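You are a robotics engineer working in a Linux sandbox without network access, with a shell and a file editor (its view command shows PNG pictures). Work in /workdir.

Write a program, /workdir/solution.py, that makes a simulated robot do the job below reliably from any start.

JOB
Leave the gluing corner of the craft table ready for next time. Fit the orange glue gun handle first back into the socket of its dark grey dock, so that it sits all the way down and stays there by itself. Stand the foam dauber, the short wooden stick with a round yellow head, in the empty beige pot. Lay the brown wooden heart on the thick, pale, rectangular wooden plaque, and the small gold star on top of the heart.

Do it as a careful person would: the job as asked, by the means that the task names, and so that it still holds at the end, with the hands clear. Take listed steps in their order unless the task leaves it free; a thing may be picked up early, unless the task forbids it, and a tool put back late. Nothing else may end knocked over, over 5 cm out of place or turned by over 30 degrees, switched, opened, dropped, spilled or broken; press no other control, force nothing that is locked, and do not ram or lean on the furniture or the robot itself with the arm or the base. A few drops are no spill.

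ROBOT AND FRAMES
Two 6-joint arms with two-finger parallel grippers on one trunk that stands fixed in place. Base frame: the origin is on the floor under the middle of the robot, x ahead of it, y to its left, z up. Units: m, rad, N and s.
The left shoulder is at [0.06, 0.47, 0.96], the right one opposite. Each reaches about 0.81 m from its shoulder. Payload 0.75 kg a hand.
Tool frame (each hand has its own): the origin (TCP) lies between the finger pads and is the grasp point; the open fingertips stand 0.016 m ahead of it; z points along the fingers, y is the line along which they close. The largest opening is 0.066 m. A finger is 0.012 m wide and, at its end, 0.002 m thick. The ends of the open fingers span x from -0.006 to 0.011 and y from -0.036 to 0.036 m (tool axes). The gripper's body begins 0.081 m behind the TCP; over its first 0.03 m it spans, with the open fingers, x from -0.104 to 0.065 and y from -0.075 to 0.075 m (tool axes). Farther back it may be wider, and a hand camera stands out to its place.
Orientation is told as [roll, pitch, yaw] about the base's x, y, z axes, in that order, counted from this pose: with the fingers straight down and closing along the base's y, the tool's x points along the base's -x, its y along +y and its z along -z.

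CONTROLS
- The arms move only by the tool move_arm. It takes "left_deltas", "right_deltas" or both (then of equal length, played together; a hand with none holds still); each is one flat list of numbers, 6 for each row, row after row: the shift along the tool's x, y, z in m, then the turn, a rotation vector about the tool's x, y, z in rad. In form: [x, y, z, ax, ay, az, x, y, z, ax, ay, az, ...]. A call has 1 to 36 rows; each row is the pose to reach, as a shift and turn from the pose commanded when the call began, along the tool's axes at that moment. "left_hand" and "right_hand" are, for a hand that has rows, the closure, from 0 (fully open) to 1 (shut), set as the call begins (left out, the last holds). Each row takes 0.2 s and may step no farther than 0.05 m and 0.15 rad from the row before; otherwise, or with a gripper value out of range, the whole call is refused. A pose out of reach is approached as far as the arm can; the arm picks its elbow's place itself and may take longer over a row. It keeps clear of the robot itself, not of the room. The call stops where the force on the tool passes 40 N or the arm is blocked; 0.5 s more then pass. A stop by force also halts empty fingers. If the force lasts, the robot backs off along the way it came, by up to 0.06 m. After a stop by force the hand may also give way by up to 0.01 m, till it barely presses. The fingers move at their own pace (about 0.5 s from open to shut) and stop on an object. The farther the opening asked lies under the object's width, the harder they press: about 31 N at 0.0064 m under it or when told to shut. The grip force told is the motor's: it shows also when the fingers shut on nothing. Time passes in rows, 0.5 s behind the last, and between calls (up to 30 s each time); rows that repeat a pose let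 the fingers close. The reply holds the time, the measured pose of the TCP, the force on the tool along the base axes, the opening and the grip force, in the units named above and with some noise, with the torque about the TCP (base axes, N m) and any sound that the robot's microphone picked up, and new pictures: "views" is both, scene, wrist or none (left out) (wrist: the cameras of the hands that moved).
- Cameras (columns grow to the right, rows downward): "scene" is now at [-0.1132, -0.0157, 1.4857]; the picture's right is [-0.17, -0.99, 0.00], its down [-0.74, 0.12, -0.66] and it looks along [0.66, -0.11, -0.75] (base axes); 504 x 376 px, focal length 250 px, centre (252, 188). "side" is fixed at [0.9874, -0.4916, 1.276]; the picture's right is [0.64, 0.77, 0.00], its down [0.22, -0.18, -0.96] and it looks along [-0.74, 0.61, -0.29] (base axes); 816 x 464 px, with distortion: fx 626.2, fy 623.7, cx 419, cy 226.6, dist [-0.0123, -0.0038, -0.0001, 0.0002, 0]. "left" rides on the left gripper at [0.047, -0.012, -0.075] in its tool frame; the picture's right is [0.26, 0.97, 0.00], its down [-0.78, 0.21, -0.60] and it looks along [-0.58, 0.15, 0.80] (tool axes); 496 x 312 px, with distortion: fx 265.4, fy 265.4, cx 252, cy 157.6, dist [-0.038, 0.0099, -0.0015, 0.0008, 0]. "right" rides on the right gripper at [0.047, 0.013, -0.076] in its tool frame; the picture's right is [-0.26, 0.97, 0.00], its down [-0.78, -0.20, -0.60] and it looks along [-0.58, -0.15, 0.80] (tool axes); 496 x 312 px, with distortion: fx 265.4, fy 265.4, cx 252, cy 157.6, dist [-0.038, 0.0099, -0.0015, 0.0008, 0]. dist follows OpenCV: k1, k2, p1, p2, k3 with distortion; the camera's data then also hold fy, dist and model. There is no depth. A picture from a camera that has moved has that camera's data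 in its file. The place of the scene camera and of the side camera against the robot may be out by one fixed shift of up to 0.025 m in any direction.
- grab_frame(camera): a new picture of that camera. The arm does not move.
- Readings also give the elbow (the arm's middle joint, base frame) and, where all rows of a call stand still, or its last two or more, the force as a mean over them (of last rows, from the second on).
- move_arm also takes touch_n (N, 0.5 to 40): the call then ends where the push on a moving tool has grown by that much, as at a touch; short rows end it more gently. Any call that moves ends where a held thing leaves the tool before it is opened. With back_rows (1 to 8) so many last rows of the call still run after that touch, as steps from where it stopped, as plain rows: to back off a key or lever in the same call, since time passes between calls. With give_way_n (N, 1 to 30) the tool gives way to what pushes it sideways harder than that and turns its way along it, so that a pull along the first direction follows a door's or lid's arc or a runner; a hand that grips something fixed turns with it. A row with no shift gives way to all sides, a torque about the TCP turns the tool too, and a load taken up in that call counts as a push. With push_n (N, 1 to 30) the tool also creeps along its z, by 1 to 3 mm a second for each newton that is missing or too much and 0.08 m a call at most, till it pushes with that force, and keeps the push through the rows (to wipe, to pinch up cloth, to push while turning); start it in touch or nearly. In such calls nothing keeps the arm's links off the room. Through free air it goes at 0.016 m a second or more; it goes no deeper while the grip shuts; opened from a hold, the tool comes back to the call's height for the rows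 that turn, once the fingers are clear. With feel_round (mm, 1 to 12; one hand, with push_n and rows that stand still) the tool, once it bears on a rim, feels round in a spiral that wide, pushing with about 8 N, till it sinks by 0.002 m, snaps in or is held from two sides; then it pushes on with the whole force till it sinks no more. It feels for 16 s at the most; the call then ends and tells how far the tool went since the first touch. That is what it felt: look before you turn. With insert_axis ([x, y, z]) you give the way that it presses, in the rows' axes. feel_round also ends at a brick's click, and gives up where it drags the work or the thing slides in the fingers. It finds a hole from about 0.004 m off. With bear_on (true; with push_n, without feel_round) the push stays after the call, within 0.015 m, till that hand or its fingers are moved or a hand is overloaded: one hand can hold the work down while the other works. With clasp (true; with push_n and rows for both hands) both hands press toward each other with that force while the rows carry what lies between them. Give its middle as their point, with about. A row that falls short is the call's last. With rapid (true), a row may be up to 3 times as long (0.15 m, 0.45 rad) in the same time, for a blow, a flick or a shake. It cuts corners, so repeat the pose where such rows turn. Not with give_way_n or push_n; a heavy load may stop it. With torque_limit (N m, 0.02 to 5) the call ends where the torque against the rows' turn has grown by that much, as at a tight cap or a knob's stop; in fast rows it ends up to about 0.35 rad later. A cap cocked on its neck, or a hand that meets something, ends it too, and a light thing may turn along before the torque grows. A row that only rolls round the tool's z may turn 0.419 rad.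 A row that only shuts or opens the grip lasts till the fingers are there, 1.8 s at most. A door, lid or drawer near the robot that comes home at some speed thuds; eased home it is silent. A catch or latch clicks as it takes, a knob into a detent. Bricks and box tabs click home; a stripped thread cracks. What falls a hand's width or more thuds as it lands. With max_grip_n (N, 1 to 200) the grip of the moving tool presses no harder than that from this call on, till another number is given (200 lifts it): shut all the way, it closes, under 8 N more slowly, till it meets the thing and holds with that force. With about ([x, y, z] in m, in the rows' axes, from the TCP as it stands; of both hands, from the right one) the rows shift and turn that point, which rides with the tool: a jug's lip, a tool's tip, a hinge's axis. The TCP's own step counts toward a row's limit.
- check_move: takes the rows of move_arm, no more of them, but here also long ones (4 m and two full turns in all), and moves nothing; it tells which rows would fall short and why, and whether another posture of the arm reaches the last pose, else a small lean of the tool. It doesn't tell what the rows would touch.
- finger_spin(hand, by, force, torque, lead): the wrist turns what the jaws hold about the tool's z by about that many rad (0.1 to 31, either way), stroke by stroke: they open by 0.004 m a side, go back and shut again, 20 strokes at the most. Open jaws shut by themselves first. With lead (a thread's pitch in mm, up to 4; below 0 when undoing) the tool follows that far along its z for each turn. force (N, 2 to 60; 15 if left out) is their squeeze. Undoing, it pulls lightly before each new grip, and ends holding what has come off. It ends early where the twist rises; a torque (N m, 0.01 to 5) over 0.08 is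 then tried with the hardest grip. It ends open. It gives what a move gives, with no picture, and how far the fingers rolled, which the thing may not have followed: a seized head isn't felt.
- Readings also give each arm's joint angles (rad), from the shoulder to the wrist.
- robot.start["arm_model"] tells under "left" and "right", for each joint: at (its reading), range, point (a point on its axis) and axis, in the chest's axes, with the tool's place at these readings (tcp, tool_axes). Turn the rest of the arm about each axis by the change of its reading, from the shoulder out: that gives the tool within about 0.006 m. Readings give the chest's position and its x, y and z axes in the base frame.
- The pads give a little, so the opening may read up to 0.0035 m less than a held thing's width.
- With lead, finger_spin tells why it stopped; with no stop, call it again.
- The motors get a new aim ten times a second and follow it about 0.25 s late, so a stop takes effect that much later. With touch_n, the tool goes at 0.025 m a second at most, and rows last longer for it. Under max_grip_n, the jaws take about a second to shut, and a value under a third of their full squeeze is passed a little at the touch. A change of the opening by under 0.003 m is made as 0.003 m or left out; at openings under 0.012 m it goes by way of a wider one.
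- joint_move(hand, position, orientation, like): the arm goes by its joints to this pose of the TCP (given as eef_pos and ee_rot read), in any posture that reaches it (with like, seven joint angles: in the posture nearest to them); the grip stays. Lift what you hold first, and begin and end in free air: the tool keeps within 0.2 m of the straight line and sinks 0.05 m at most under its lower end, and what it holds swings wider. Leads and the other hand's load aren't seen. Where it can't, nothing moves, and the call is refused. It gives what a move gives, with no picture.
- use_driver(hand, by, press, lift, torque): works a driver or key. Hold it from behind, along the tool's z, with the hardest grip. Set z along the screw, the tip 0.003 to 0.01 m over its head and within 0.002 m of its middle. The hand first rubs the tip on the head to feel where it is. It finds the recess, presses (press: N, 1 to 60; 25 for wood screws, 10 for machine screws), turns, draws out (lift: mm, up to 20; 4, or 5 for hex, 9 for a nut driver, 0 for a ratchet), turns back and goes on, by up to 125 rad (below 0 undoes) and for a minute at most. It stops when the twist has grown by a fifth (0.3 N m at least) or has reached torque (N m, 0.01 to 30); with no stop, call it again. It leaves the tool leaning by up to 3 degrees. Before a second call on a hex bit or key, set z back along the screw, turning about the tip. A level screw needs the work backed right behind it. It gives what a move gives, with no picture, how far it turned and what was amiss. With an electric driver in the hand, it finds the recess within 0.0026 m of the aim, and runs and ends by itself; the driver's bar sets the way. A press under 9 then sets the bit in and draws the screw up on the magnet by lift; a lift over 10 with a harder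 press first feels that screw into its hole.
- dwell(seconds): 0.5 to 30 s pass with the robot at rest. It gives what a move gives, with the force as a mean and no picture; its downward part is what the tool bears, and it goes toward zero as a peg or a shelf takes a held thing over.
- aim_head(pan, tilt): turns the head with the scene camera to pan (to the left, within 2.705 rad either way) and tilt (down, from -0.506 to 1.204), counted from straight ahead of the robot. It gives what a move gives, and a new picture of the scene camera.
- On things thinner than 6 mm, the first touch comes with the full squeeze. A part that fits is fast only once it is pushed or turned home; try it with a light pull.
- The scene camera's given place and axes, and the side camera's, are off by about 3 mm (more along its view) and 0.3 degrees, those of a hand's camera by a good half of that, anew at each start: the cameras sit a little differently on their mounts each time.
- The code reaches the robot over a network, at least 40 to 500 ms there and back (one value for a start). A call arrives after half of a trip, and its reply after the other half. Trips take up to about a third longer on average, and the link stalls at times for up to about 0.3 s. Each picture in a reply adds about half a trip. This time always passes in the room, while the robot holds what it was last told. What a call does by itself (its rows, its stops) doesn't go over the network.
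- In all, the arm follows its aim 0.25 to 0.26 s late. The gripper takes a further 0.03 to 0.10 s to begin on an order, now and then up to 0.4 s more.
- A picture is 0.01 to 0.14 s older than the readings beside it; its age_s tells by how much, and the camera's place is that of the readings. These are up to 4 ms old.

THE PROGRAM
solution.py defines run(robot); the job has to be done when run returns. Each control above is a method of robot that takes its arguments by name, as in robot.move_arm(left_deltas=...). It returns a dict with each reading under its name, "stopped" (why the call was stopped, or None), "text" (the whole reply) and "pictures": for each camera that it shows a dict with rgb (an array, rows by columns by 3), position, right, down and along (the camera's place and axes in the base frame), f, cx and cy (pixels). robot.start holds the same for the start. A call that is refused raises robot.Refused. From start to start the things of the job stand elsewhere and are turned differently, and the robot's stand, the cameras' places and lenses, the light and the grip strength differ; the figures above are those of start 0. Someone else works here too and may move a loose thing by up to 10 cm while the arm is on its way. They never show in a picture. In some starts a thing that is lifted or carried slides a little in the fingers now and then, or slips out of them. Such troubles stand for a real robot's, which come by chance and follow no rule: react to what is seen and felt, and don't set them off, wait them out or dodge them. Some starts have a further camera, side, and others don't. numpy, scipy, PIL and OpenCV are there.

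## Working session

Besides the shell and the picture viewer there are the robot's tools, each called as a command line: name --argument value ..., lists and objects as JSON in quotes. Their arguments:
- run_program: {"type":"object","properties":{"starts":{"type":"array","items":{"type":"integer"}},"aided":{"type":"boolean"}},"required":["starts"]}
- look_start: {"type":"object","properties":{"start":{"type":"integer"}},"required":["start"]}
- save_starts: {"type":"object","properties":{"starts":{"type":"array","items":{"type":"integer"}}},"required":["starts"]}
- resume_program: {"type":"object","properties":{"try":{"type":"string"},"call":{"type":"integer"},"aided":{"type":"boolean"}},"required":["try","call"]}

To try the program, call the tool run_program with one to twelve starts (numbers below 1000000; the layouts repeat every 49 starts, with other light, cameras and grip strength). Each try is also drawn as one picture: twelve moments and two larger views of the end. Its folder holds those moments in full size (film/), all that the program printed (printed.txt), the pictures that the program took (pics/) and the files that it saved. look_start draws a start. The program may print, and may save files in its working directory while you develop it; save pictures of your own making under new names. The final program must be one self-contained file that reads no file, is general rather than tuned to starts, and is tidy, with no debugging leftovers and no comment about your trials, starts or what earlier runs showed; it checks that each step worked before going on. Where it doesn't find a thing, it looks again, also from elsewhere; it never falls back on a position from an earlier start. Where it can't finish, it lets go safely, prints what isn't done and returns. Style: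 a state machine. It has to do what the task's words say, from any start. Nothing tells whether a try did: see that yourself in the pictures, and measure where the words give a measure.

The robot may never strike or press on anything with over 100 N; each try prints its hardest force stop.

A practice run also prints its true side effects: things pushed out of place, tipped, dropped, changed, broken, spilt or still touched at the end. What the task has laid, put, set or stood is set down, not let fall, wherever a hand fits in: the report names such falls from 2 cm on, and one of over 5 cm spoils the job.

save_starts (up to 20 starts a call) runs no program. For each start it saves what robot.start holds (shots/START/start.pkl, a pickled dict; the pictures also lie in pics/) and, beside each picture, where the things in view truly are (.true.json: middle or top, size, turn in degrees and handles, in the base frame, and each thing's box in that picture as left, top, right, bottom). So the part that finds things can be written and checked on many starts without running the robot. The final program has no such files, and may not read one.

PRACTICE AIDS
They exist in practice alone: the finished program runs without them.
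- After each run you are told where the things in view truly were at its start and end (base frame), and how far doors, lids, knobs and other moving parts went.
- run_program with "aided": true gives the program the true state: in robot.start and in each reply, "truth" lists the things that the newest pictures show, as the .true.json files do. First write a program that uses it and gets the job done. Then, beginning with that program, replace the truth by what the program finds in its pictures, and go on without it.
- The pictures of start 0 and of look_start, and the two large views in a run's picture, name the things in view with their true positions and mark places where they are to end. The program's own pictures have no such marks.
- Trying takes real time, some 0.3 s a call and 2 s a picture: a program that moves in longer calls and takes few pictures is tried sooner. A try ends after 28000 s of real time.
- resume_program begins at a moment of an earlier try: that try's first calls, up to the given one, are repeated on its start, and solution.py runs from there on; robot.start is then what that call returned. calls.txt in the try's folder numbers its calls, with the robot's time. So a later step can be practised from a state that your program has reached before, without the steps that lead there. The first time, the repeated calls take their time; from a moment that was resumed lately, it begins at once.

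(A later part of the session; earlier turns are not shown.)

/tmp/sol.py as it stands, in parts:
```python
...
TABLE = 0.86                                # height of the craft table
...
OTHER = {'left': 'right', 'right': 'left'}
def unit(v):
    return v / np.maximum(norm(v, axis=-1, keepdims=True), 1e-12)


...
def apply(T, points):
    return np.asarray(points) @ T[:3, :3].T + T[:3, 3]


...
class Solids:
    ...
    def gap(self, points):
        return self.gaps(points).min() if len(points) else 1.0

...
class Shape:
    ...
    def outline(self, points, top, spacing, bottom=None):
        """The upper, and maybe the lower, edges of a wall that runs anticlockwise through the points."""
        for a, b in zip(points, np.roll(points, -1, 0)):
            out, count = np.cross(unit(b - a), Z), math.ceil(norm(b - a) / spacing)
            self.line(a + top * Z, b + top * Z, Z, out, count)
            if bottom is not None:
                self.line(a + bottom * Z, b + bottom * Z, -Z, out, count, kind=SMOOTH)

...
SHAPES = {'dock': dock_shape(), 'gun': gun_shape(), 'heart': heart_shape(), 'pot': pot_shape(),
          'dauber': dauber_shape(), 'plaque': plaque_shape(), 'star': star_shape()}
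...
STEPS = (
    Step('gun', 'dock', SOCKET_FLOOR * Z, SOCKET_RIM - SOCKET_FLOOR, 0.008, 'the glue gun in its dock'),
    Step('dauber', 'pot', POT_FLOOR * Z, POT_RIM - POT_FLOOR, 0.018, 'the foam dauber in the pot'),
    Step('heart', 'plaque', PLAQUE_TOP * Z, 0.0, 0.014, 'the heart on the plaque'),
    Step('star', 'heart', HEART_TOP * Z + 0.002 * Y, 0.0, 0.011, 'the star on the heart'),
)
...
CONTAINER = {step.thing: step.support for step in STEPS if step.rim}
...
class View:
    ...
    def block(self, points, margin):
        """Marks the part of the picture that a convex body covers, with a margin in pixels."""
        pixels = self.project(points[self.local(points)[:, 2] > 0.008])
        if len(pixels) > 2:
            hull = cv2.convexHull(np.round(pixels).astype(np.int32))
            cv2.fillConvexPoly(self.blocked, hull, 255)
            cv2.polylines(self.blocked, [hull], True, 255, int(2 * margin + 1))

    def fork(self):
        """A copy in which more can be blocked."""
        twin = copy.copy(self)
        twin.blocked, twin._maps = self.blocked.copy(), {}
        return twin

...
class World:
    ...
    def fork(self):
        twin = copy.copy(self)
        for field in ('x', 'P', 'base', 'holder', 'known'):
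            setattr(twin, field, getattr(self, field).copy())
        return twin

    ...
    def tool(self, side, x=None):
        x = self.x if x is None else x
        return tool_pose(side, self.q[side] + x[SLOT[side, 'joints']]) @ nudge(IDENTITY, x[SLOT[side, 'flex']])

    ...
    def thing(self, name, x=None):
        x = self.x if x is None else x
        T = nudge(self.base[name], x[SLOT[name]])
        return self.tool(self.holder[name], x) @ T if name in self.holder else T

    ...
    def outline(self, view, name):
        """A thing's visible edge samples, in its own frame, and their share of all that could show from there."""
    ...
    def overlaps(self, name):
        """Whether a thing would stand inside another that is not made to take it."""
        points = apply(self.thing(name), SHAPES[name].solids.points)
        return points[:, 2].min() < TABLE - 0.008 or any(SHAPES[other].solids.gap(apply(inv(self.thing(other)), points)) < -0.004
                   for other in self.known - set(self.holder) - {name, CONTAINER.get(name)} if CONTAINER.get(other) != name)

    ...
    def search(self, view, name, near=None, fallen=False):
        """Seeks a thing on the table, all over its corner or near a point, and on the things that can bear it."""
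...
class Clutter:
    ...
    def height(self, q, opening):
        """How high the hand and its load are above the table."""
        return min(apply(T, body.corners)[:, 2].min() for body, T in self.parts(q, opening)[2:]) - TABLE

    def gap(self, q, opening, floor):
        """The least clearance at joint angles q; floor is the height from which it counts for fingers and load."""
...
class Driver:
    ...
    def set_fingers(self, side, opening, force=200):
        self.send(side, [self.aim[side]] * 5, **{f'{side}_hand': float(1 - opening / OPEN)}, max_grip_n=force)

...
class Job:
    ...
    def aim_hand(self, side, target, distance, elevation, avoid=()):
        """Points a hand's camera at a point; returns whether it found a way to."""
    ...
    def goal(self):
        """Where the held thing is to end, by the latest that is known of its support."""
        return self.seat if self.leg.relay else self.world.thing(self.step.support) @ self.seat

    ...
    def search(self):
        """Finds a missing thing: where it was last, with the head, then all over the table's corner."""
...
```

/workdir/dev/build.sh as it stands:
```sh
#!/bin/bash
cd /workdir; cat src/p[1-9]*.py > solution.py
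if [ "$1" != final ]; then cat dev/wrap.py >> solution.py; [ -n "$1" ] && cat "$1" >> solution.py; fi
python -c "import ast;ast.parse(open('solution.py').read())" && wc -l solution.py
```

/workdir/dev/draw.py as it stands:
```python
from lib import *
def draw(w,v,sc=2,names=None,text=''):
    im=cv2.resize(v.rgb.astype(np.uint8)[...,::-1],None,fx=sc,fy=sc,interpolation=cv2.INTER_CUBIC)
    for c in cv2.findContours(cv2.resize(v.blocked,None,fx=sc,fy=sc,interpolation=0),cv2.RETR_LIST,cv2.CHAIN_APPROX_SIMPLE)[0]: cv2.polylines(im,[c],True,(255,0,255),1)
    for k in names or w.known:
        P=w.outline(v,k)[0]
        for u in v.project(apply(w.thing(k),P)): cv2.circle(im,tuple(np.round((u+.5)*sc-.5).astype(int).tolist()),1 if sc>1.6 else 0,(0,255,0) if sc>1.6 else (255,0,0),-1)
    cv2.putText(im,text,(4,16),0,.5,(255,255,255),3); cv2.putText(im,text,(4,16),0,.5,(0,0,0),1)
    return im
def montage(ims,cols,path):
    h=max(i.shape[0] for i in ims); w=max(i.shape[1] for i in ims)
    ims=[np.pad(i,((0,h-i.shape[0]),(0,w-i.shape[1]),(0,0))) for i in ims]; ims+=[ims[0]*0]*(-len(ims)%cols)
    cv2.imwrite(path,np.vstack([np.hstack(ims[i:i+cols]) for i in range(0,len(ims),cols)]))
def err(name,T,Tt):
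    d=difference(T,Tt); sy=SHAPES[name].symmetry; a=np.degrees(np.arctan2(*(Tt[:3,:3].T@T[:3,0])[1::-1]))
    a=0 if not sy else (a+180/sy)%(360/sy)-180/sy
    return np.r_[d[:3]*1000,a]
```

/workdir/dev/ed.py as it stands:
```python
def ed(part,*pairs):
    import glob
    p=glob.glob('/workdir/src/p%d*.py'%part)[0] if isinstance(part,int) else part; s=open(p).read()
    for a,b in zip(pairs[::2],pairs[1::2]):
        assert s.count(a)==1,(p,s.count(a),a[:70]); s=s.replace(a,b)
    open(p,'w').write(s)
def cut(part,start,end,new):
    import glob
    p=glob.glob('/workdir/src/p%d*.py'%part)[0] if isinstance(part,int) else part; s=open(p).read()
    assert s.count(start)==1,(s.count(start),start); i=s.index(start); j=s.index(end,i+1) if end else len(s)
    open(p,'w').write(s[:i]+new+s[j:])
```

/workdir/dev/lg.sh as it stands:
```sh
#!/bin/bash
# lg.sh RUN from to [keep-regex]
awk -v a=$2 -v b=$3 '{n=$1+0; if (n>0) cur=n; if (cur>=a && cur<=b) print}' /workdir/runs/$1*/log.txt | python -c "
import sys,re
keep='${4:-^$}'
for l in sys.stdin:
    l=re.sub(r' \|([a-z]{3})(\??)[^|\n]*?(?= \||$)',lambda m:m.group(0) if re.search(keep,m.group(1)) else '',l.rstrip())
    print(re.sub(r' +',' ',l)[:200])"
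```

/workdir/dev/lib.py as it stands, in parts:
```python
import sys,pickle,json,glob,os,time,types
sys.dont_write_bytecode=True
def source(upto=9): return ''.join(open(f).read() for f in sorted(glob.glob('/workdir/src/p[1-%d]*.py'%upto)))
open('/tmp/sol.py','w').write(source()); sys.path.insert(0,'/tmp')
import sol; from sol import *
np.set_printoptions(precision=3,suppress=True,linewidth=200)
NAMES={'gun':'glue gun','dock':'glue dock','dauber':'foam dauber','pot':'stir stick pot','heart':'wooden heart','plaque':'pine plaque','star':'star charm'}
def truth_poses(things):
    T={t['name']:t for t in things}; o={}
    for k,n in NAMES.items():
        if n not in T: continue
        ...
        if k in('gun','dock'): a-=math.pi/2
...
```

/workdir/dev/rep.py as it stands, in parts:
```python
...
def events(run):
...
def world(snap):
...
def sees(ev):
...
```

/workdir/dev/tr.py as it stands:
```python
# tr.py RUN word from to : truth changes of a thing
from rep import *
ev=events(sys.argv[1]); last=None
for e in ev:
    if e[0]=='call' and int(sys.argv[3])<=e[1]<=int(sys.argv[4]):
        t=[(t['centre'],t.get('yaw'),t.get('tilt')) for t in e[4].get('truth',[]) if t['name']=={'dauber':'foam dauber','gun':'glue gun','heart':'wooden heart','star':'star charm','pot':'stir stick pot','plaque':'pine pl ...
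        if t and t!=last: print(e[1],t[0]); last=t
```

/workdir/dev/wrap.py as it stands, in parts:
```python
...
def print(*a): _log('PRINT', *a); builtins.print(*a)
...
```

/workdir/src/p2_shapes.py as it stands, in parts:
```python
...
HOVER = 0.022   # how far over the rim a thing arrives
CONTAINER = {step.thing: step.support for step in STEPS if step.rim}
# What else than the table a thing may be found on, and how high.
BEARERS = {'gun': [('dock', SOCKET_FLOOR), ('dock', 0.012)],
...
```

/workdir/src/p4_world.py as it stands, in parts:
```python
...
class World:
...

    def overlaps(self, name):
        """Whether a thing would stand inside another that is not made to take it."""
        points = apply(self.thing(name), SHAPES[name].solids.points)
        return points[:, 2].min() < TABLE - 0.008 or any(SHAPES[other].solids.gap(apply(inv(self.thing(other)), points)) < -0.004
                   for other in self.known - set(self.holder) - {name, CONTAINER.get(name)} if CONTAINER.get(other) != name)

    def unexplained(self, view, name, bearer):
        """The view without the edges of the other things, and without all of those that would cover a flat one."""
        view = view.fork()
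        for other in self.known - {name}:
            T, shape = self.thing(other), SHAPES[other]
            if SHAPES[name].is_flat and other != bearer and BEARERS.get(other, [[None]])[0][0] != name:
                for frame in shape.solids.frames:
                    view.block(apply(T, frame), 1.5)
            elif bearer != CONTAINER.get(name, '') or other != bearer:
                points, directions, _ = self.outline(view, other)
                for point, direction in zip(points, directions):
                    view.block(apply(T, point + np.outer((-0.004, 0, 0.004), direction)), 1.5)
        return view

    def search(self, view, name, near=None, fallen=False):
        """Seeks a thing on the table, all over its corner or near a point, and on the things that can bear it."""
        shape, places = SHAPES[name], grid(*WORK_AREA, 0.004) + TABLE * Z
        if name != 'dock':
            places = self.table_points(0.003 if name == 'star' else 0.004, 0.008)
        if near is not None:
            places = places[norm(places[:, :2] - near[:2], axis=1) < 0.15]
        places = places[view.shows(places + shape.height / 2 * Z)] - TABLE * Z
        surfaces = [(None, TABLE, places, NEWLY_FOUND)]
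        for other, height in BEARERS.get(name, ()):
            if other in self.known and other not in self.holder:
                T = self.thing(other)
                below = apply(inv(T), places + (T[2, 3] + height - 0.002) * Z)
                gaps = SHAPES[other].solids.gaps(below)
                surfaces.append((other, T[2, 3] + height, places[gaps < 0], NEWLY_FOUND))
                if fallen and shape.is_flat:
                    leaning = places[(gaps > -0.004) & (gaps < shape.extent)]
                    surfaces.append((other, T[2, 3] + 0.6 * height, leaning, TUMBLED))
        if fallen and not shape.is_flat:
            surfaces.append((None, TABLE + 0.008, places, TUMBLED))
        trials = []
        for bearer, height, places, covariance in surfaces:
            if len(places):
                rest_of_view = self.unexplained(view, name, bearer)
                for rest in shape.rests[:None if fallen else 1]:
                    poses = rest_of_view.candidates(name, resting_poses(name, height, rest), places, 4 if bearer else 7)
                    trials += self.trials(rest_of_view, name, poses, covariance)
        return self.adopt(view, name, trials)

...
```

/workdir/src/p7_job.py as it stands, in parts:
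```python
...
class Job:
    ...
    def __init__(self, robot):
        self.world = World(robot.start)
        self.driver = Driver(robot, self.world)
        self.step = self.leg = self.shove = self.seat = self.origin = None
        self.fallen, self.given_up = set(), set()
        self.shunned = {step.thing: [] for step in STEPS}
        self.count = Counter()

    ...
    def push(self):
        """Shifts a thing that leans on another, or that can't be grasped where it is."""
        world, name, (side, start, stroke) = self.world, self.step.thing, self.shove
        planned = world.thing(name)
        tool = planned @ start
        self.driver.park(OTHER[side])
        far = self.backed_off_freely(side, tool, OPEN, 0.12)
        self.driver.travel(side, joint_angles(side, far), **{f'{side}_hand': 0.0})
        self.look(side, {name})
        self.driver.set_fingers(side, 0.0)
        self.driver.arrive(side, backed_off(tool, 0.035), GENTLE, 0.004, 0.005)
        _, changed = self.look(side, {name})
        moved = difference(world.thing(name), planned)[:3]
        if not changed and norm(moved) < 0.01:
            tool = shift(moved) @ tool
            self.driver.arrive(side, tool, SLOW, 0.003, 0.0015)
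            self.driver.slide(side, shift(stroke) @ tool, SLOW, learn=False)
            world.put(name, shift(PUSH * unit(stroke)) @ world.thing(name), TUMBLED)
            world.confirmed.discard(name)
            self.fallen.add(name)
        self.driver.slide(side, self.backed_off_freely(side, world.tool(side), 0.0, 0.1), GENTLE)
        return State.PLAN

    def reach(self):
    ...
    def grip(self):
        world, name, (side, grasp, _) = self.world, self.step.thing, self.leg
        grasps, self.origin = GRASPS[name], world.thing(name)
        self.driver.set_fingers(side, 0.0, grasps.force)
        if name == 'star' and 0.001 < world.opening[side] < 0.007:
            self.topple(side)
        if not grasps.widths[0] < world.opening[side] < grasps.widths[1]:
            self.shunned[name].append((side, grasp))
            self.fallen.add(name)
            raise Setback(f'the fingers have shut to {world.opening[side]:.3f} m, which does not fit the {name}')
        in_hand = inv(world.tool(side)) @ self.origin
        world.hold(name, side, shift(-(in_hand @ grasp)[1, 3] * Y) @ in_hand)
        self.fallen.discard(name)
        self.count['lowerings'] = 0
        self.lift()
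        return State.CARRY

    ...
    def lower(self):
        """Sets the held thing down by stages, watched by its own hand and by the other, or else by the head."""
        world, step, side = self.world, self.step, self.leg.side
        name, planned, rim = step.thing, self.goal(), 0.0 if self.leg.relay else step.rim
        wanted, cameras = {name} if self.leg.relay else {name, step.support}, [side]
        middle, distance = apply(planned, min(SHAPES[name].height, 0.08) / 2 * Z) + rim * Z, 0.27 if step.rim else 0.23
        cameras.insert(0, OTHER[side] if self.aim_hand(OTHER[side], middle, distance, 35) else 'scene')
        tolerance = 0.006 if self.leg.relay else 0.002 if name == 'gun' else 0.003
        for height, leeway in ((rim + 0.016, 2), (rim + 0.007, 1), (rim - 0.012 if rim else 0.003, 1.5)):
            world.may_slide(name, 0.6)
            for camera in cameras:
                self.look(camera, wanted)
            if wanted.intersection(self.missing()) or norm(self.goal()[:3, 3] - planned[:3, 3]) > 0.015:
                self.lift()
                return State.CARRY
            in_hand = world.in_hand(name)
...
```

View /tmp/v.png

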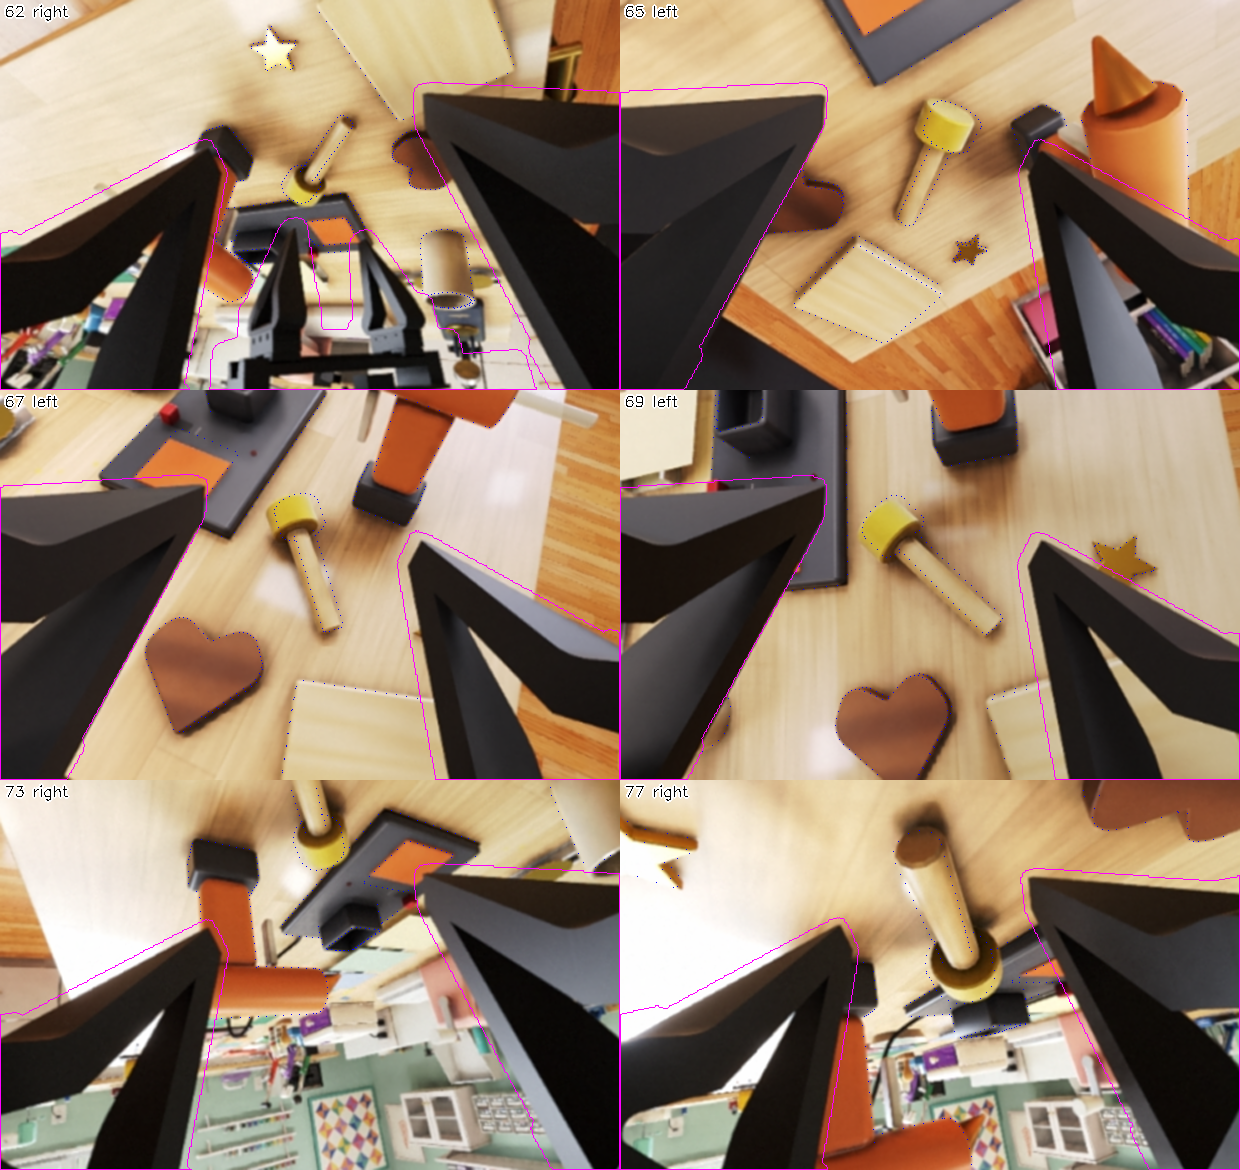

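```bash
cd /workdir; dev/lg.sh 017_start18 78 90 '^$' | cut -c1-150; cd dev; PYTHONPATH=.:$PYTHONPATH python tr.py 017_start18 dauber 55 130
```

```text
 78 t210 r to [ 415.4 11.2 1019. ] err [ 0.1 -0.1 0.2] 0.4deg F [-2 -1 -9] w 58.0
PLAN (293s) dauber
SEARCH (293s) dauber
 79 t215 r to [ 300.8 -472.9 1199.1] err [-3.8 -3.1 3.5] 1.8deg F [11 1 10] w 65.9
 80 t220 l to [457.6 122.4 978.6] err [ 0.3 -0.1 -0.2] 0.4deg F [ 3 -3 6] w 65.5
 81 SEE left 1.1s |DAU? 99 29 99 d0.1,0.0
 83 t228 l to [395.9 25.3 996.6] err [ 0.3 1.6 -0.2] 0.4deg F [ 7 -16 -2] w 65.5
 84 SEE left 1.0s |DAU? 99 28 92 d0.3,0.0
 85 t234 l to [494.3 111.8 987.4] err [ 0.2 -0.1 0.7] 0.4deg F [-13 10 -2] w 65.5
 86 SEE left 0.6s |DAU? 99 30 93 d0.1,0.0
 88 t243 l to [ 301. 472. 1199.4] err [-3.6 1.9 3.7] 1.6deg F [10 0 9] w 65.5
 89 SEE scene 0.5s |DOC 96 88 99 d0.2,0.0 |GUN 99 86 93 d0.1,0.0 |HEA 99 94 99 d0.0,0.0 |POT 99 70 99 d0.2,0.0 |DAU 79 55 18 new [676.1 146.8 871.6] |
 90 t249 l to [ 611.8 187.1 1004.5] err [1.1 0.3 0.7] 0.2deg F [-13 4 0] w 65.5
55 ([0.482, 0.069, 0.879], -48.0, 97)
56 ([0.482, 0.069, 0.877], -48.0, 97)
57 ([0.483, 0.068, 0.874], -48.0, 97)
58 ([0.479, 0.072, 0.874], -48.0, 97)
112 ([0.485, 0.067, 0.874], -50.0, 97)
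113 ([0.473, 0.057, 0.874], -48.0, 97)
129 ([0.474, 0.057, 0.874], -48.0, 97)
130 ([0.473, 0.056, 0.907], -48.0, 96)
```

```bash
cd /workdir; dev/lg.sh 017_start18 105 116 '^$' | cut -c1-150; cd dev; PYTHONPATH=.:$PYTHONPATH python tr.py 017_start18 dauber 100 118;  PYTHONPATH=.:$PYTHONPATH python rep.py 017_start18 104 106 108; cat ed.py
```

```text
 105 t297 r to [442. 38.2 903.6] err [-0.3 0.3 0.2] 0.4deg F [1 5 6] w 58.0
 106 SEE right 1.1s |DAU 99 79 68 d0.2,1.3
 107 t301 r to [446.2 42.2 884.7] err [-0.4 -0.1 -0.8] 0.2deg F [-13 -17 1] w 58.0
 108 t302 r to [449.2 44.9 880. ] err [0.8 0.2 3.1] 0.5deg F [-13 -18 4] w 58.0
 109 t304 r to [449.2 44.9 879.7] err [0.8 0.3 2.8] 0.5deg F [-14 -18 1] w 58.1
 110 t306 r to [449.5 45. 879.7] err [1. 0.4 2.8] 0.3deg F [ -9 -14 6] w 58.0
 111 t307 r to [449.5 45.1 879.6] err [1. 0.4 2.7] 0.4deg F [ 1 3 11] w 58.1
GRIP (421s) dauber
 112 fingers right -> 14.4 force 32.9 ([0.485, 0.067, 0.874], -50.0, 97)
 STOPPED stopped in row 12 (right hand): the held thing left the tool; the commanded pose is now the measured one
 113 t312 r to [453.3 39.2 906.3] err [ -2.4 -1. -11. ] 1.3deg F [4 8 2] w 0.0
PRINT GRIP: the right arm was stopped: stopped in row 12 (right hand): the held thing left the tool; the commanded pose is now the measured one
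RECOVER (429s) dauber
 114 fingers right -> 34.0 force 0.1 ([0.473, 0.057, 0.874], -48.0, 97)
 115 t318 r to [ 432.5 13.7 1001.9] err [-1.3 -0.4 0.8] 0.3deg F [ 1 1 -7] w 34.0
PLAN (434s) dauber
SEARCH (434s) dauber
 116 t323 r to [ 300. -475.9 1196.9] err [-4.5 -6. 1.2] 1.8deg F [ 8 -1 6] w 65.9
100 ([0.479, 0.072, 0.874], -48.0, 97)
112 ([0.485, 0.067, 0.874], -50.0, 97)
113 ([0.473, 0.057, 0.874], -48.0, 97)
def ed(part,*pairs):
    import glob
    p=glob.glob('/workdir/src/p%d*.py'%part)[0] if isinstance(part,int) else part; s=open(p).read()
    for a,b in zip(pairs[::2],pairs[1::2]):
        assert s.count(a)==1,(p,s.count(a),a[:70]); s=s.replace(a,b)
    open(p,'w').write(s)
def cut(part,start,end,new):
    import glob
    p=glob.glob('/workdir/src/p%d*.py'%part)[0] if isinstance(part,int) else part; s=open(p).read()
    assert s.count(start)==1,(s.count(start),start); i=s.index(start); j=s.index(end,i+1) if end else len(s)
    open(p,'w').write(s[:i]+new+s[j:])Traceback (most recent call last):
  File "/workdir/dev/rep.py", line 20, in <module>
    s=S[n]; v=View(s['cam'],s['pic'])
      ~^^^
KeyError: 108
```

```bash
cd /workdir/dev; cat > /tmp/e.py <<'EOF'
from ed import *
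ed(7,"""        world.confirmed.discard(name)
        self.driver.set_fingers(side, opening)
""","""        world.confirmed.discard(name)
        if goal[2, 2] < 0.9:
            self.fallen.add(name)
        self.driver.set_fingers(side, opening)
""",
"""        self.fallen, self.given_up = set(), set()
""","""        self.fallen, self.given_up, self.watched_from = set(), set(), []
""",
"""        self.count['lowerings'] = 0
""","""        self.count['lowerings'], self.watched_from = 0, []
""",
"""        cameras.insert(0, OTHER[side] if self.aim_hand(OTHER[side], middle, distance, 35) else 'scene')
""","""        cameras.insert(0, OTHER[side] if self.aim_hand(OTHER[side], middle, distance, 35, self.watched_from) else 'scene')
        self.watched_from.append(unit(middle - world.tool(OTHER[side])[:3, 3]))
""")
EOF
PYTHONPATH=.:$PYTHONPATH python /tmp/e.py; cd ..; cat dev/x_flat.py; cat > /tmp/x1.py <<'EOF'
PLAN={19:('heart',1,14),20:('star',1,14),21:('heart',1,24),22:('star',1,22)}
EOF
cat dev/x_drop.py /tmp/x1.py > /tmp/x3.py; dev/build.sh; python dev/fake.py 2 3 2>&1 | tail -5
```

```text
def ONLY(job):
    job.given_up |= {'gun', 'dauber'}; job.run()
2183 solution.py
The gluing corner is ready.
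2 calls 165 pics 66 robot 281s cpu 19s
The gluing corner is ready.
3 calls 135 pics 53 robot 232s cpu 17s
```

```bash
cd /workdir; dev/build.sh /tmp/x3.py
```

```text
2214 solution.py
```

run_program --starts '[19,20,21,22]' --aided true

```text
start 19: the program ran to its end; ended at 263 s after 106 calls; force stops 0; side effects: none; picture: runs/019_start19/film.png
truly, at the start (base frame, m): glue gun middle [0.57, -0.054, 0.928], turned 180.0 degrees; glue dock top [0.62, 0.1, 0.876], turned -90.0 degrees; foam dauber middle [0.374, 0.109, 0.91], turned 95.0 degrees; stir stick pot middle [0.405, 0.191, 0.9], turned 101.0 degrees; wooden heart middle [0.347, 0.022, 0.865], turned 154.0 degrees; pine plaque middle [0.397, -0.12, 0.867], turned 46.0 degrees; star charm middle [0.528, -0.182, 0.862], turned -90.0 degrees; gold foil seal middle [0.36, 0.27, 0.874], turned 180.0 degrees; gold foil seal middle [0.42, 0.27, 0.874], turned 180.0 degrees; foil seal rack middle [0.42, 0.27, 0.867], turned 180.0 degrees; gold foil seal middle [0.48, 0.27, 0.874], turned 180.0 degrees; glue gun trigger middle [0.57, -0.028, 0.938], turned to -0.0 degrees (shut 0.0, open 15.0); glue gun dock power switch middle [0.56, 0.141, 0.879], slid to 0.0 (shut 0.0, open 0.012); glue gun dock middle [0.58, 0.1, 0.881], turned -90.0 degrees
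truly, at the end (base frame, m): glue gun middle [0.57, -0.054, 0.928], turned 180.0 degrees; glue dock top [0.62, 0.1, 0.876], turned -90.0 degrees; foam dauber middle [0.374, 0.109, 0.91], turned 95.0 degrees; stir stick pot middle [0.405, 0.191, 0.9], turned 101.0 degrees; wooden heart middle [0.395, -0.12, 0.879], turned 146.0 degrees; pine plaque middle [0.397, -0.12, 0.867], turned 46.0 degrees; star charm middle [0.395, -0.123, 0.886], turned -78.0 degrees; seal embosser lever middle [0.39, 0.515, 0.993], turned to -0.0 degrees (shut 0.0, open 55.0); seal embosser middle [0.39, 0.47, 0.888], turned 0.0 degrees; gold foil seal middle [0.36, 0.27, 0.874], turned 180.0 degrees; gold foil seal middle [0.42, 0.27, 0.874], turned 180.0 degrees; foil seal rack middle [0.42, 0.27, 0.867], turned 180.0 degrees; gold foil seal middle [0.48, 0.27, 0.874], turned 180.0 degrees
truly, parts that move: glue gun trigger turns from 0 (shut) to 15 (open) degrees: -0 at the start, -0 to -0 on the way, -0 at the end; glue gun dock power switch slides from 0 (shut) to 12 (open) mm: 0 at the start, 0 to 0 on the way, 0 at the end; seal embosser lever turns from 0 (shut) to 55 (open) degrees: -0 at the start, -0 to -0 on the way, -0 at the end
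CARRY: the heart has slipped out
Not done: the glue gun in its dock; the foam dauber in the pot.
calls 106 real 383s

start 20: the program ran to its end; ended at 268 s after 111 calls; force stops 0; side effects: none; picture: runs/019_start20/film.png
truly, at the start (base frame, m): glue gun middle [0.57, -0.103, 0.928], turned -180.0 degrees; glue dock top [0.62, 0.05, 0.876], turned -90.0 degrees; foam dauber middle [0.438, 0.134, 0.91], turned 1.0 degrees; stir stick pot middle [0.34, 0.119, 0.9], turned 20.0 degrees; wooden heart middle [0.35, -0.045, 0.865], turned 172.0 degrees; pine plaque middle [0.401, -0.197, 0.867], turned -32.0 degrees; star charm middle [0.501, -0.21, 0.862], turned -72.0 degrees; gold foil seal middle [0.36, 0.22, 0.874], turned -180.0 degrees; gold foil seal middle [0.42, 0.22, 0.874], turned -180.0 degrees; foil seal rack middle [0.42, 0.22, 0.867], turned -180.0 degrees; glue gun trigger middle [0.57, -0.077, 0.938], turned to -0.0 degrees (shut 0.0, open 15.0); gold foil seal middle [0.48, 0.22, 0.874], turned -180.0 degrees; glue gun dock power switch middle [0.56, 0.091, 0.879], slid to 0.0 (shut 0.0, open 0.012); glue gun dock middle [0.58, 0.05, 0.881], turned -90.0 degrees; seal embosser lever middle [0.39, 0.465, 0.993], turned to -0.0 degrees (shut 0.0, open 55.0)
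truly, at the end (base frame, m): glue gun middle [0.57, -0.103, 0.928], turned -180.0 degrees; glue dock top [0.62, 0.05, 0.876], turned -90.0 degrees; foam dauber middle [0.438, 0.134, 0.91], turned 1.0 degrees; stir stick pot middle [0.34, 0.119, 0.9], turned 20.0 degrees; wooden heart middle [0.402, -0.195, 0.879], turned 158.0 degrees; pine plaque middle [0.401, -0.197, 0.867], turned -32.0 degrees; star charm middle [0.404, -0.199, 0.886], turned -64.0 degrees; seal embosser lever middle [0.39, 0.465, 0.993], turned to -0.0 degrees (shut 0.0, open 55.0); seal embosser middle [0.39, 0.42, 0.888], turned 0.0 degrees; gold foil seal middle [0.36, 0.22, 0.874], turned -180.0 degrees; gold foil seal middle [0.42, 0.22, 0.874], turned -180.0 degrees; foil seal rack middle [0.42, 0.22, 0.867], turned -180.0 degrees
truly, parts that move: glue gun trigger turns from 0 (shut) to 15 (open) degrees: -0 at the start, -0 to -0 on the way, -0 at the end; glue gun dock power switch slides from 0 (shut) to 12 (open) mm: 0 at the start, 0 to 0 on the way, 0 at the end; seal embosser lever turns from 0 (shut) to 55 (open) degrees: -0 at the start, -0 to -0 on the way, -0 at the end
CARRY: the star has slipped out
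Not done: the glue gun in its dock; the foam dauber in the pot.
calls 111 real 385s

start 21: the program ran to its end; ended at 207 s after 84 calls; force stops 0; side effects: none; picture: runs/019_start21/film.png
truly, at the start (base frame, m): glue gun middle [0.57, -0.053, 0.928], turned -180.0 degrees; glue dock top [0.62, 0.1, 0.876], turned -90.0 degrees; foam dauber middle [0.328, 0.077, 0.91], turned -43.0 degrees; stir stick pot middle [0.371, 0.161, 0.9], turned 49.0 degrees; wooden heart middle [0.35, -0.01, 0.865], turned -157.0 degrees; pine plaque middle [0.363, -0.136, 0.867], turned -150.0 degrees; star charm middle [0.463, -0.17, 0.862], turned 80.0 degrees; gold foil seal middle [0.36, 0.27, 0.874], turned -180.0 degrees; gold foil seal middle [0.42, 0.27, 0.874], turned -180.0 degrees; foil seal rack middle [0.42, 0.27, 0.867], turned -180.0 degrees; glue gun trigger middle [0.57, -0.027, 0.938], turned to -0.0 degrees (shut 0.0, open 15.0); gold foil seal middle [0.48, 0.27, 0.874], turned -180.0 degrees; glue gun dock power switch middle [0.56, 0.141, 0.879], slid to 0.0 (shut 0.0, open 0.012); glue gun dock middle [0.58, 0.1, 0.881], turned -90.0 degrees; seal embosser lever middle [0.39, 0.515, 0.993], turned to -0.0 degrees (shut 0.0, open 55.0)
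truly, at the end (base frame, m): glue gun middle [0.57, -0.053, 0.928], turned -180.0 degrees; glue dock top [0.62, 0.1, 0.876], turned -90.0 degrees; foam dauber middle [0.328, 0.077, 0.91], turned -43.0 degrees; stir stick pot middle [0.371, 0.161, 0.9], turned 49.0 degrees; wooden heart middle [0.364, -0.133, 0.879], turned -176.0 degrees; pine plaque middle [0.363, -0.136, 0.867], turned -150.0 degrees; star charm middle [0.365, -0.135, 0.886], turned 76.0 degrees; seal embosser lever middle [0.39, 0.515, 0.993], turned to -0.0 degrees (shut 0.0, open 55.0); seal embosser middle [0.39, 0.47, 0.888], turned 0.0 degrees; gold foil seal middle [0.36, 0.27, 0.874], turned -180.0 degrees; gold foil seal middle [0.42, 0.27, 0.874], turned -180.0 degrees; foil seal rack middle [0.42, 0.27, 0.867], turned -180.0 degrees; gold foil seal middle [0.48, 0.27, 0.874], turned -180.0 degrees
truly, parts that move: glue gun trigger turns from 0 (shut) to 15 (open) degrees: -0 at the start, -0 to -0 on the way, -0 at the end; glue gun dock power switch slides from 0 (shut) to 12 (open) mm: 0 at the start, 0 to 0 on the way, 0 at the end; seal embosser lever turns from 0 (shut) to 55 (open) degrees: -0 at the start, -0 to -0 on the way, -0 at the end; roller embosser crank turns from 0 (shut) to 360 (open) degrees: 0 at the start, 0 to 0 on the way, 0 at the end
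LOWER: the heart has slipped out
Not done: the glue gun in its dock; the foam dauber in the pot.
calls 84 real 311s

start 22: the program ran to its end; ended at 671 s after 230 calls; force stops 0; side effects: none; picture: runs/019_start22/film.png
truly, at the start (base frame, m): glue gun middle [0.62, -0.053, 0.928], turned -180.0 degrees; glue dock top [0.67, 0.1, 0.876], turned -90.0 degrees; foam dauber middle [0.478, 0.058, 0.91], turned -65.0 degrees; stir stick pot middle [0.39, 0.176, 0.9], turned 25.0 degrees; wooden heart middle [0.393, 0.014, 0.865], turned 78.0 degrees; pine plaque middle [0.459, -0.128, 0.867], turned -108.0 degrees; star charm middle [0.595, -0.181, 0.862], turned -153.0 degrees; gold foil seal middle [0.41, 0.27, 0.874], turned -180.0 degrees; gold foil seal middle [0.47, 0.27, 0.874], turned -180.0 degrees; foil seal rack middle [0.47, 0.27, 0.867], turned -180.0 degrees; glue gun trigger middle [0.62, -0.027, 0.938], turned to -0.0 degrees (shut 0.0, open 15.0); gold foil seal middle [0.53, 0.27, 0.874], turned -180.0 degrees; glue gun dock power switch middle [0.61, 0.141, 0.879], slid to 0.0 (shut 0.0, open 0.012)
truly, at the end (base frame, m): glue gun middle [0.62, -0.053, 0.928], turned -180.0 degrees; glue dock top [0.67, 0.1, 0.876], turned -90.0 degrees; foam dauber middle [0.478, 0.058, 0.91], turned -65.0 degrees; stir stick pot middle [0.39, 0.176, 0.9], turned 25.0 degrees; wooden heart middle [0.461, -0.126, 0.879], turned 72.0 degrees; pine plaque middle [0.46, -0.128, 0.867], turned -108.0 degrees; star charm middle [0.458, -0.128, 0.886], turned -134.0 degrees; seal embosser lever middle [0.44, 0.515, 0.993], turned to -0.0 degrees (shut 0.0, open 55.0); seal embosser middle [0.44, 0.47, 0.888], turned 0.0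 degrees; gold foil seal middle [0.41, 0.27, 0.874], turned -180.0 degrees; gold foil seal middle [0.47, 0.27, 0.874], turned -180.0 degrees; foil seal rack middle [0.47, 0.27, 0.867], turned -180.0 degrees; gold foil seal middle [0.53, 0.27, 0.874], turned -180.0 degrees
truly, parts that move: glue gun trigger turns from 0 (shut) to 15 (open) degrees: -0 at the start, -0 to -0 on the way, -0 at the end; glue gun dock power switch slides from 0 (shut) to 12 (open) mm: 0 at the start, 0 to 0 on the way, 0 at the end; seal embosser lever turns from 0 (shut) to 55 (open) degrees: -0 at the start, -0 to -0 on the way, -0 at the end; roller embosser crank turns from 0 (shut) to 360 (open) degrees: 0 at the start, 0 to 0 on the way, 0 at the end
CARRY: the star has slipped out
Not done: the glue gun in its dock; the foam dauber in the pot; the star on the heart.
calls 230 real 916s
```

```bash
cd /workdir; grep -n "leg\|PRINT\|push\|DROP\|truth\|^[A-Z]" runs/019_start22/log.txt | cut -c1-120 | tail -n +14 | head -70; cd dev;  PYTHONPATH=.:$PYTHONPATH python tr.py 019_start22 star 50 230 | tail -12
```

```text
65:  DROP
66:  truth ([0.458, -0.128, 0.886], -134.0, 0)
68:PRINT CARRY: the star has slipped out
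69:RECOVER (191s) star
72:PLAN (197s) star
73:SEARCH (197s) star
115:PLAN (370s) star
116:SEARCH (370s) star
151:PLAN (517s) star
152:SEARCH (517s) star
190:PLAN (677s) star
191:SEARCH (678s) star
241:PLAN (905s) star
242:PLAN (905s) star
243:INSPECT (905s) star
246:FINISH (916s) star
247:PRINT Not done: the glue gun in its dock; the foam dauber in the pot; the star on the heart.
248:END dock [671.7  99.9 859.5] yaw -180 tilt 0.1
249:END gun [622.  -60.4 860.3] yaw 90 tilt 0.1
250:END heart [ 463.1 -126.4  874.3] yaw 72 tilt 0.7
251:END pot [392.1 175.6 860.2] yaw 4 tilt 0.2
252:END dauber [479.7  57.7 860.1] yaw -1 tilt 0.2
253:END plaque [ 462.6 -128.5  859.4] yaw 72 tilt 0.4
254:END star [579.2 -51.1 860. ] yaw 2 tilt 0.0
50 ([0.595, -0.181, 0.862], -153.0, 0)
52 ([0.597, -0.181, 0.862], -153.0, 0)
53 ([0.597, -0.179, 0.9], -153.0, 0)
54 ([0.598, -0.179, 0.9], -153.0, 0)
55 ([0.459, -0.128, 0.915], -134.0, 1)
56 ([0.458, -0.128, 0.886], -134.0, 0)
```

```bash
cd /workdir; dev/lg.sh 019_start22 55 100 'hea' | grep SEE | cut -c1-150; cd dev; PYTHONPATH=.:$PYTHONPATH python - <<'EOF'
from rep import *
S=sees(events('019_start22')); print([n for n in S if n>56][:14])
EOF
```

```text
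 62 SEE scene 1.6s |DOC 94 86 90 d0.1,0.0 |GUN 99 80 81 d0.2,0.1 |HEA 99 93 68 d0.3,0.2 |POT 99 78 99 d0.3,0.0 |DAU 99 88 98 d0.1,0.0 |PLA 99 82 94 d0
 64 SEE right 2.0s |hea 39 98 89 d0.1,0.3 |STA? 99 34 49 d0.1,0.0
 66 SEE right 1.9s |hea 63 84 99 d0.3,0.1 |STA? 99 32 73 d0.5,0.0
 68 SEE right 1.2s |hea 19 82 75 d0.4,0.2 |STA? 99 27 88 d0.4,0.0
 70 SEE right 1.1s |hea 99 82 82 d0.2,0.3
 72 SEE right 1.1s |hea 99 87 98 d0.2,0.0
 74 SEE right 0.9s |hea 73 81 86 d0.0,0.1
 77 SEE left 1.6s |hea 27 71 59 d0.2,0.0
 79 SEE left 1.6s |hea 99 91 82 d0.2,0.1
 82 SEE right 1.5s |STA 63 53 88 new [635.7 167.1 871.8]
 85 SEE left 1.1s |STA? 99 18 4 d1.2,0.1
 87 SEE left 0.7s |STA? 94 27 44 d0.1,0.0
 89 SEE left 1.5s |STA? 99 25 5 d0.0,0.0
 91 SEE left 1.7s |hea 50 90 98 d0.3,0.1
 93 SEE left 1.0s
 95 SEE left 1.2s
 98 SEE right 1.0s
[62, 64, 66, 68, 70, 72, 74, 77, 79, 82, 85, 87, 89, 91]
```

```bash
cd /workdir/dev; S=1.25 PYTHONPATH=.:$PYTHONPATH python rep.py 019_start22 62 64 66 70 72 79; grep -n " 62 SEE" ../runs/019_start22/log.txt
```

```text
75:   62 SEE scene 1.6s |DOC 94 86 90 d0.1,0.0 |GUN 99 80 81 d0.2,0.1 |HEA 99 93 68 d0.3,0.2 |POT 99 78 99 d0.3,0.0 |DAU 99 88 98 d0.1,0.0 |PLA 99 82 94 d0.1,0.0 |STA 99 56 87 new [579.8 -64.9 860. ]
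```

View /tmp/v.png

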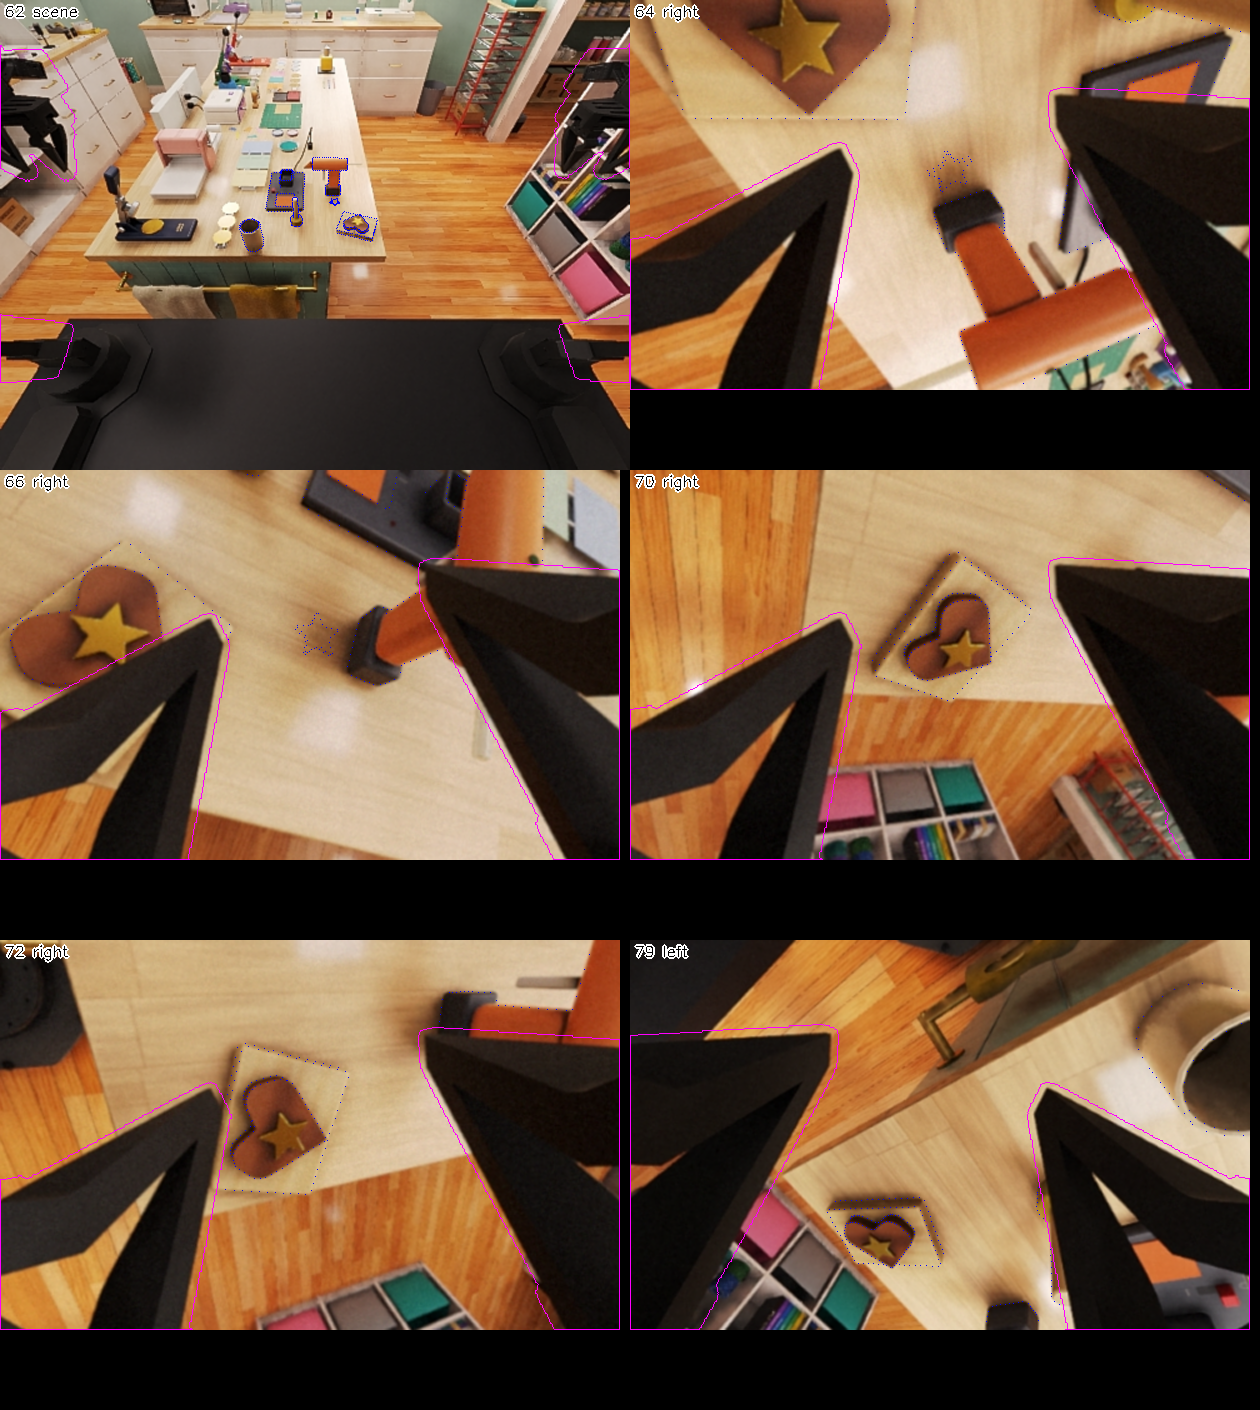

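```bash
cd /workdir/dev; cat > /tmp/e.py <<'EOF'
from ed import *
cut(4,"    def overlaps(self, name):","    def search(self, view","""    def overlaps(self, name):
        \"\"\"Whether a thing would stand in the table, or inside another thing that is not made to take it.\"\"\"
        points = apply(self.thing(name), SHAPES[name].solids.points)
        others = [other for other in self.known - set(self.holder) - {name}
                  if name != CONTAINER.get(other) and other != CONTAINER.get(name)]
        return (points[:, 2].min() < TABLE - 0.008
                or any(SHAPES[other].solids.gap(apply(inv(self.thing(other)), points)) < -0.004 for other in others))

    def unexplained(self, view, name, bearer, height):
        \"\"\"The view without the edges of the other things, and without all that would cover a flat one at this height.\"\"\"
        view = view.fork()
        for other in self.known - {name}:
            T, shape = self.thing(other), SHAPES[other]
            higher = apply(T, shape.solids.corners)[:, 2].max() > height + 0.002
            if SHAPES[name].is_flat and higher and other != bearer and SUPPORT.get(other) != name:
                for frame in shape.solids.frames:
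                    view.block(apply(T, frame), 1.5)
            elif not other == bearer == CONTAINER.get(name):
                points, directions, _ = self.outline(view, other)
                for point, direction in zip(points, directions):
                    view.block(apply(T, point + np.outer((-0.004, 0, 0.004), direction)), 1.5)
        return view

""")
ed(4,"self.unexplained(view, name, bearer)","self.unexplained(view, name, bearer, height)")
ed(2,"CONTAINER = {step.thing: step.support for step in STEPS if step.rim}\n","SUPPORT = {step.thing: step.support for step in STEPS}\nCONTAINER = {step.thing: step.support for step in STEPS if step.rim}\n")
EOF
PYTHONPATH=.:$PYTHONPATH python /tmp/e.py; cd ..; dev/build.sh; cd dev; M=redo PYTHONPATH=.:$PYTHONPATH python rep.py 019_start22 62 64 66 70 72 79 | sed 's/.*\(star.: [^]]*\]\).*/\1/'; head -20 draw.py lib.py
```

```text
2187 solution.py
star': [1.0, 0.84, 0.46]
star': [0.93, 0.87, 0.8]
star': [0.88, 0.91, 0.9]
star': [1.0, 0.8, 0.88]
star': [1.0, 0.83, 0.92]
star': [1.0, 0.82, 1.0]
==> draw.py <==
from lib import *
def draw(w,v,sc=2,names=None,text=''):
    im=cv2.resize(v.rgb.astype(np.uint8)[...,::-1],None,fx=sc,fy=sc,interpolation=cv2.INTER_CUBIC)
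    for c in cv2.findContours(cv2.resize(v.blocked,None,fx=sc,fy=sc,interpolation=0),cv2.RETR_LIST,cv2.CHAIN_APPROX_SIMPLE)[0]: cv2.polylines(im,[c],True,(255,0,255),1)
    for k in names or w.known:
        P=w.outline(v,k)[0]
        for u in v.project(apply(w.thing(k),P)): cv2.circle(im,tuple(np.round((u+.5)*sc-.5).astype(int).tolist()),1 if sc>1.6 else 0,(0,255,0) if sc>1.6 else (255,0,0),-1)
    cv2.putText(im,text,(4,16),0,.5,(255,255,255),3); cv2.putText(im,text,(4,16),0,.5,(0,0,0),1)
    return im
def montage(ims,cols,path):
    h=max(i.shape[0] for i in ims); w=max(i.shape[1] for i in ims)
    ims=[np.pad(i,((0,h-i.shape[0]),(0,w-i.shape[1]),(0,0))) for i in ims]; ims+=[ims[0]*0]*(-len(ims)%cols)
    cv2.imwrite(path,np.vstack([np.hstack(ims[i:i+cols]) for i in range(0,len(ims),cols)]))
def err(name,T,Tt):
    d=difference(T,Tt); sy=SHAPES[name].symmetry; a=np.degrees(np.arctan2(*(Tt[:3,:3].T@T[:3,0])[1::-1]))
    a=0 if not sy else (a+180/sy)%(360/sy)-180/sy
    return np.r_[d[:3]*1000,a]

==> lib.py <==
import sys,pickle,json,glob,os,time,types
sys.dont_write_bytecode=True
def source(upto=9): return ''.join(open(f).read() for f in sorted(glob.glob('/workdir/src/p[1-%d]*.py'%upto)))
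open('/tmp/sol.py','w').write(source()); sys.path.insert(0,'/tmp')
import sol; from sol import *
np.set_printoptions(precision=3,suppress=True,linewidth=200)
NAMES={'gun':'glue gun','dock':'glue dock','dauber':'foam dauber','pot':'stir stick pot','heart':'wooden heart','plaque':'pine plaque','star':'star charm'}
def truth_poses(things):
    T={t['name']:t for t in things}; o={}
    for k,n in NAMES.items():
        if n not in T: continue
        t=T[n]; c=np.array(t.get('centre',t.get('top'))); a=math.radians(t['yaw']); z=t['foot_top_z'][0] if k!='dock' else .86
        if k in('gun','dock'): a-=math.pi/2
        o[k]=shift(np.r_[c[:2],z])@turn(a*Z)@shift({'gun':-.0065*X,'star':-.0015*Y}.get(k,0*X))
    return o
def load(s):
    d=pickle.load(open(f'/workdir/shots/{s}/start.pkl','rb')); th=[]
    for f in glob.glob(f'/workdir/shots/{s}/pics/*.true.json'): th+=json.load(open(f))['things']
    return d,truth_poses(th)
```

```bash
cd /workdir; dev/build.sh; python dev/fake.py 4 2>&1 | tail -2
```

```text
2187 solution.py
The gluing corner is ready.
4 calls 165 pics 66 robot 283s cpu 27s
```

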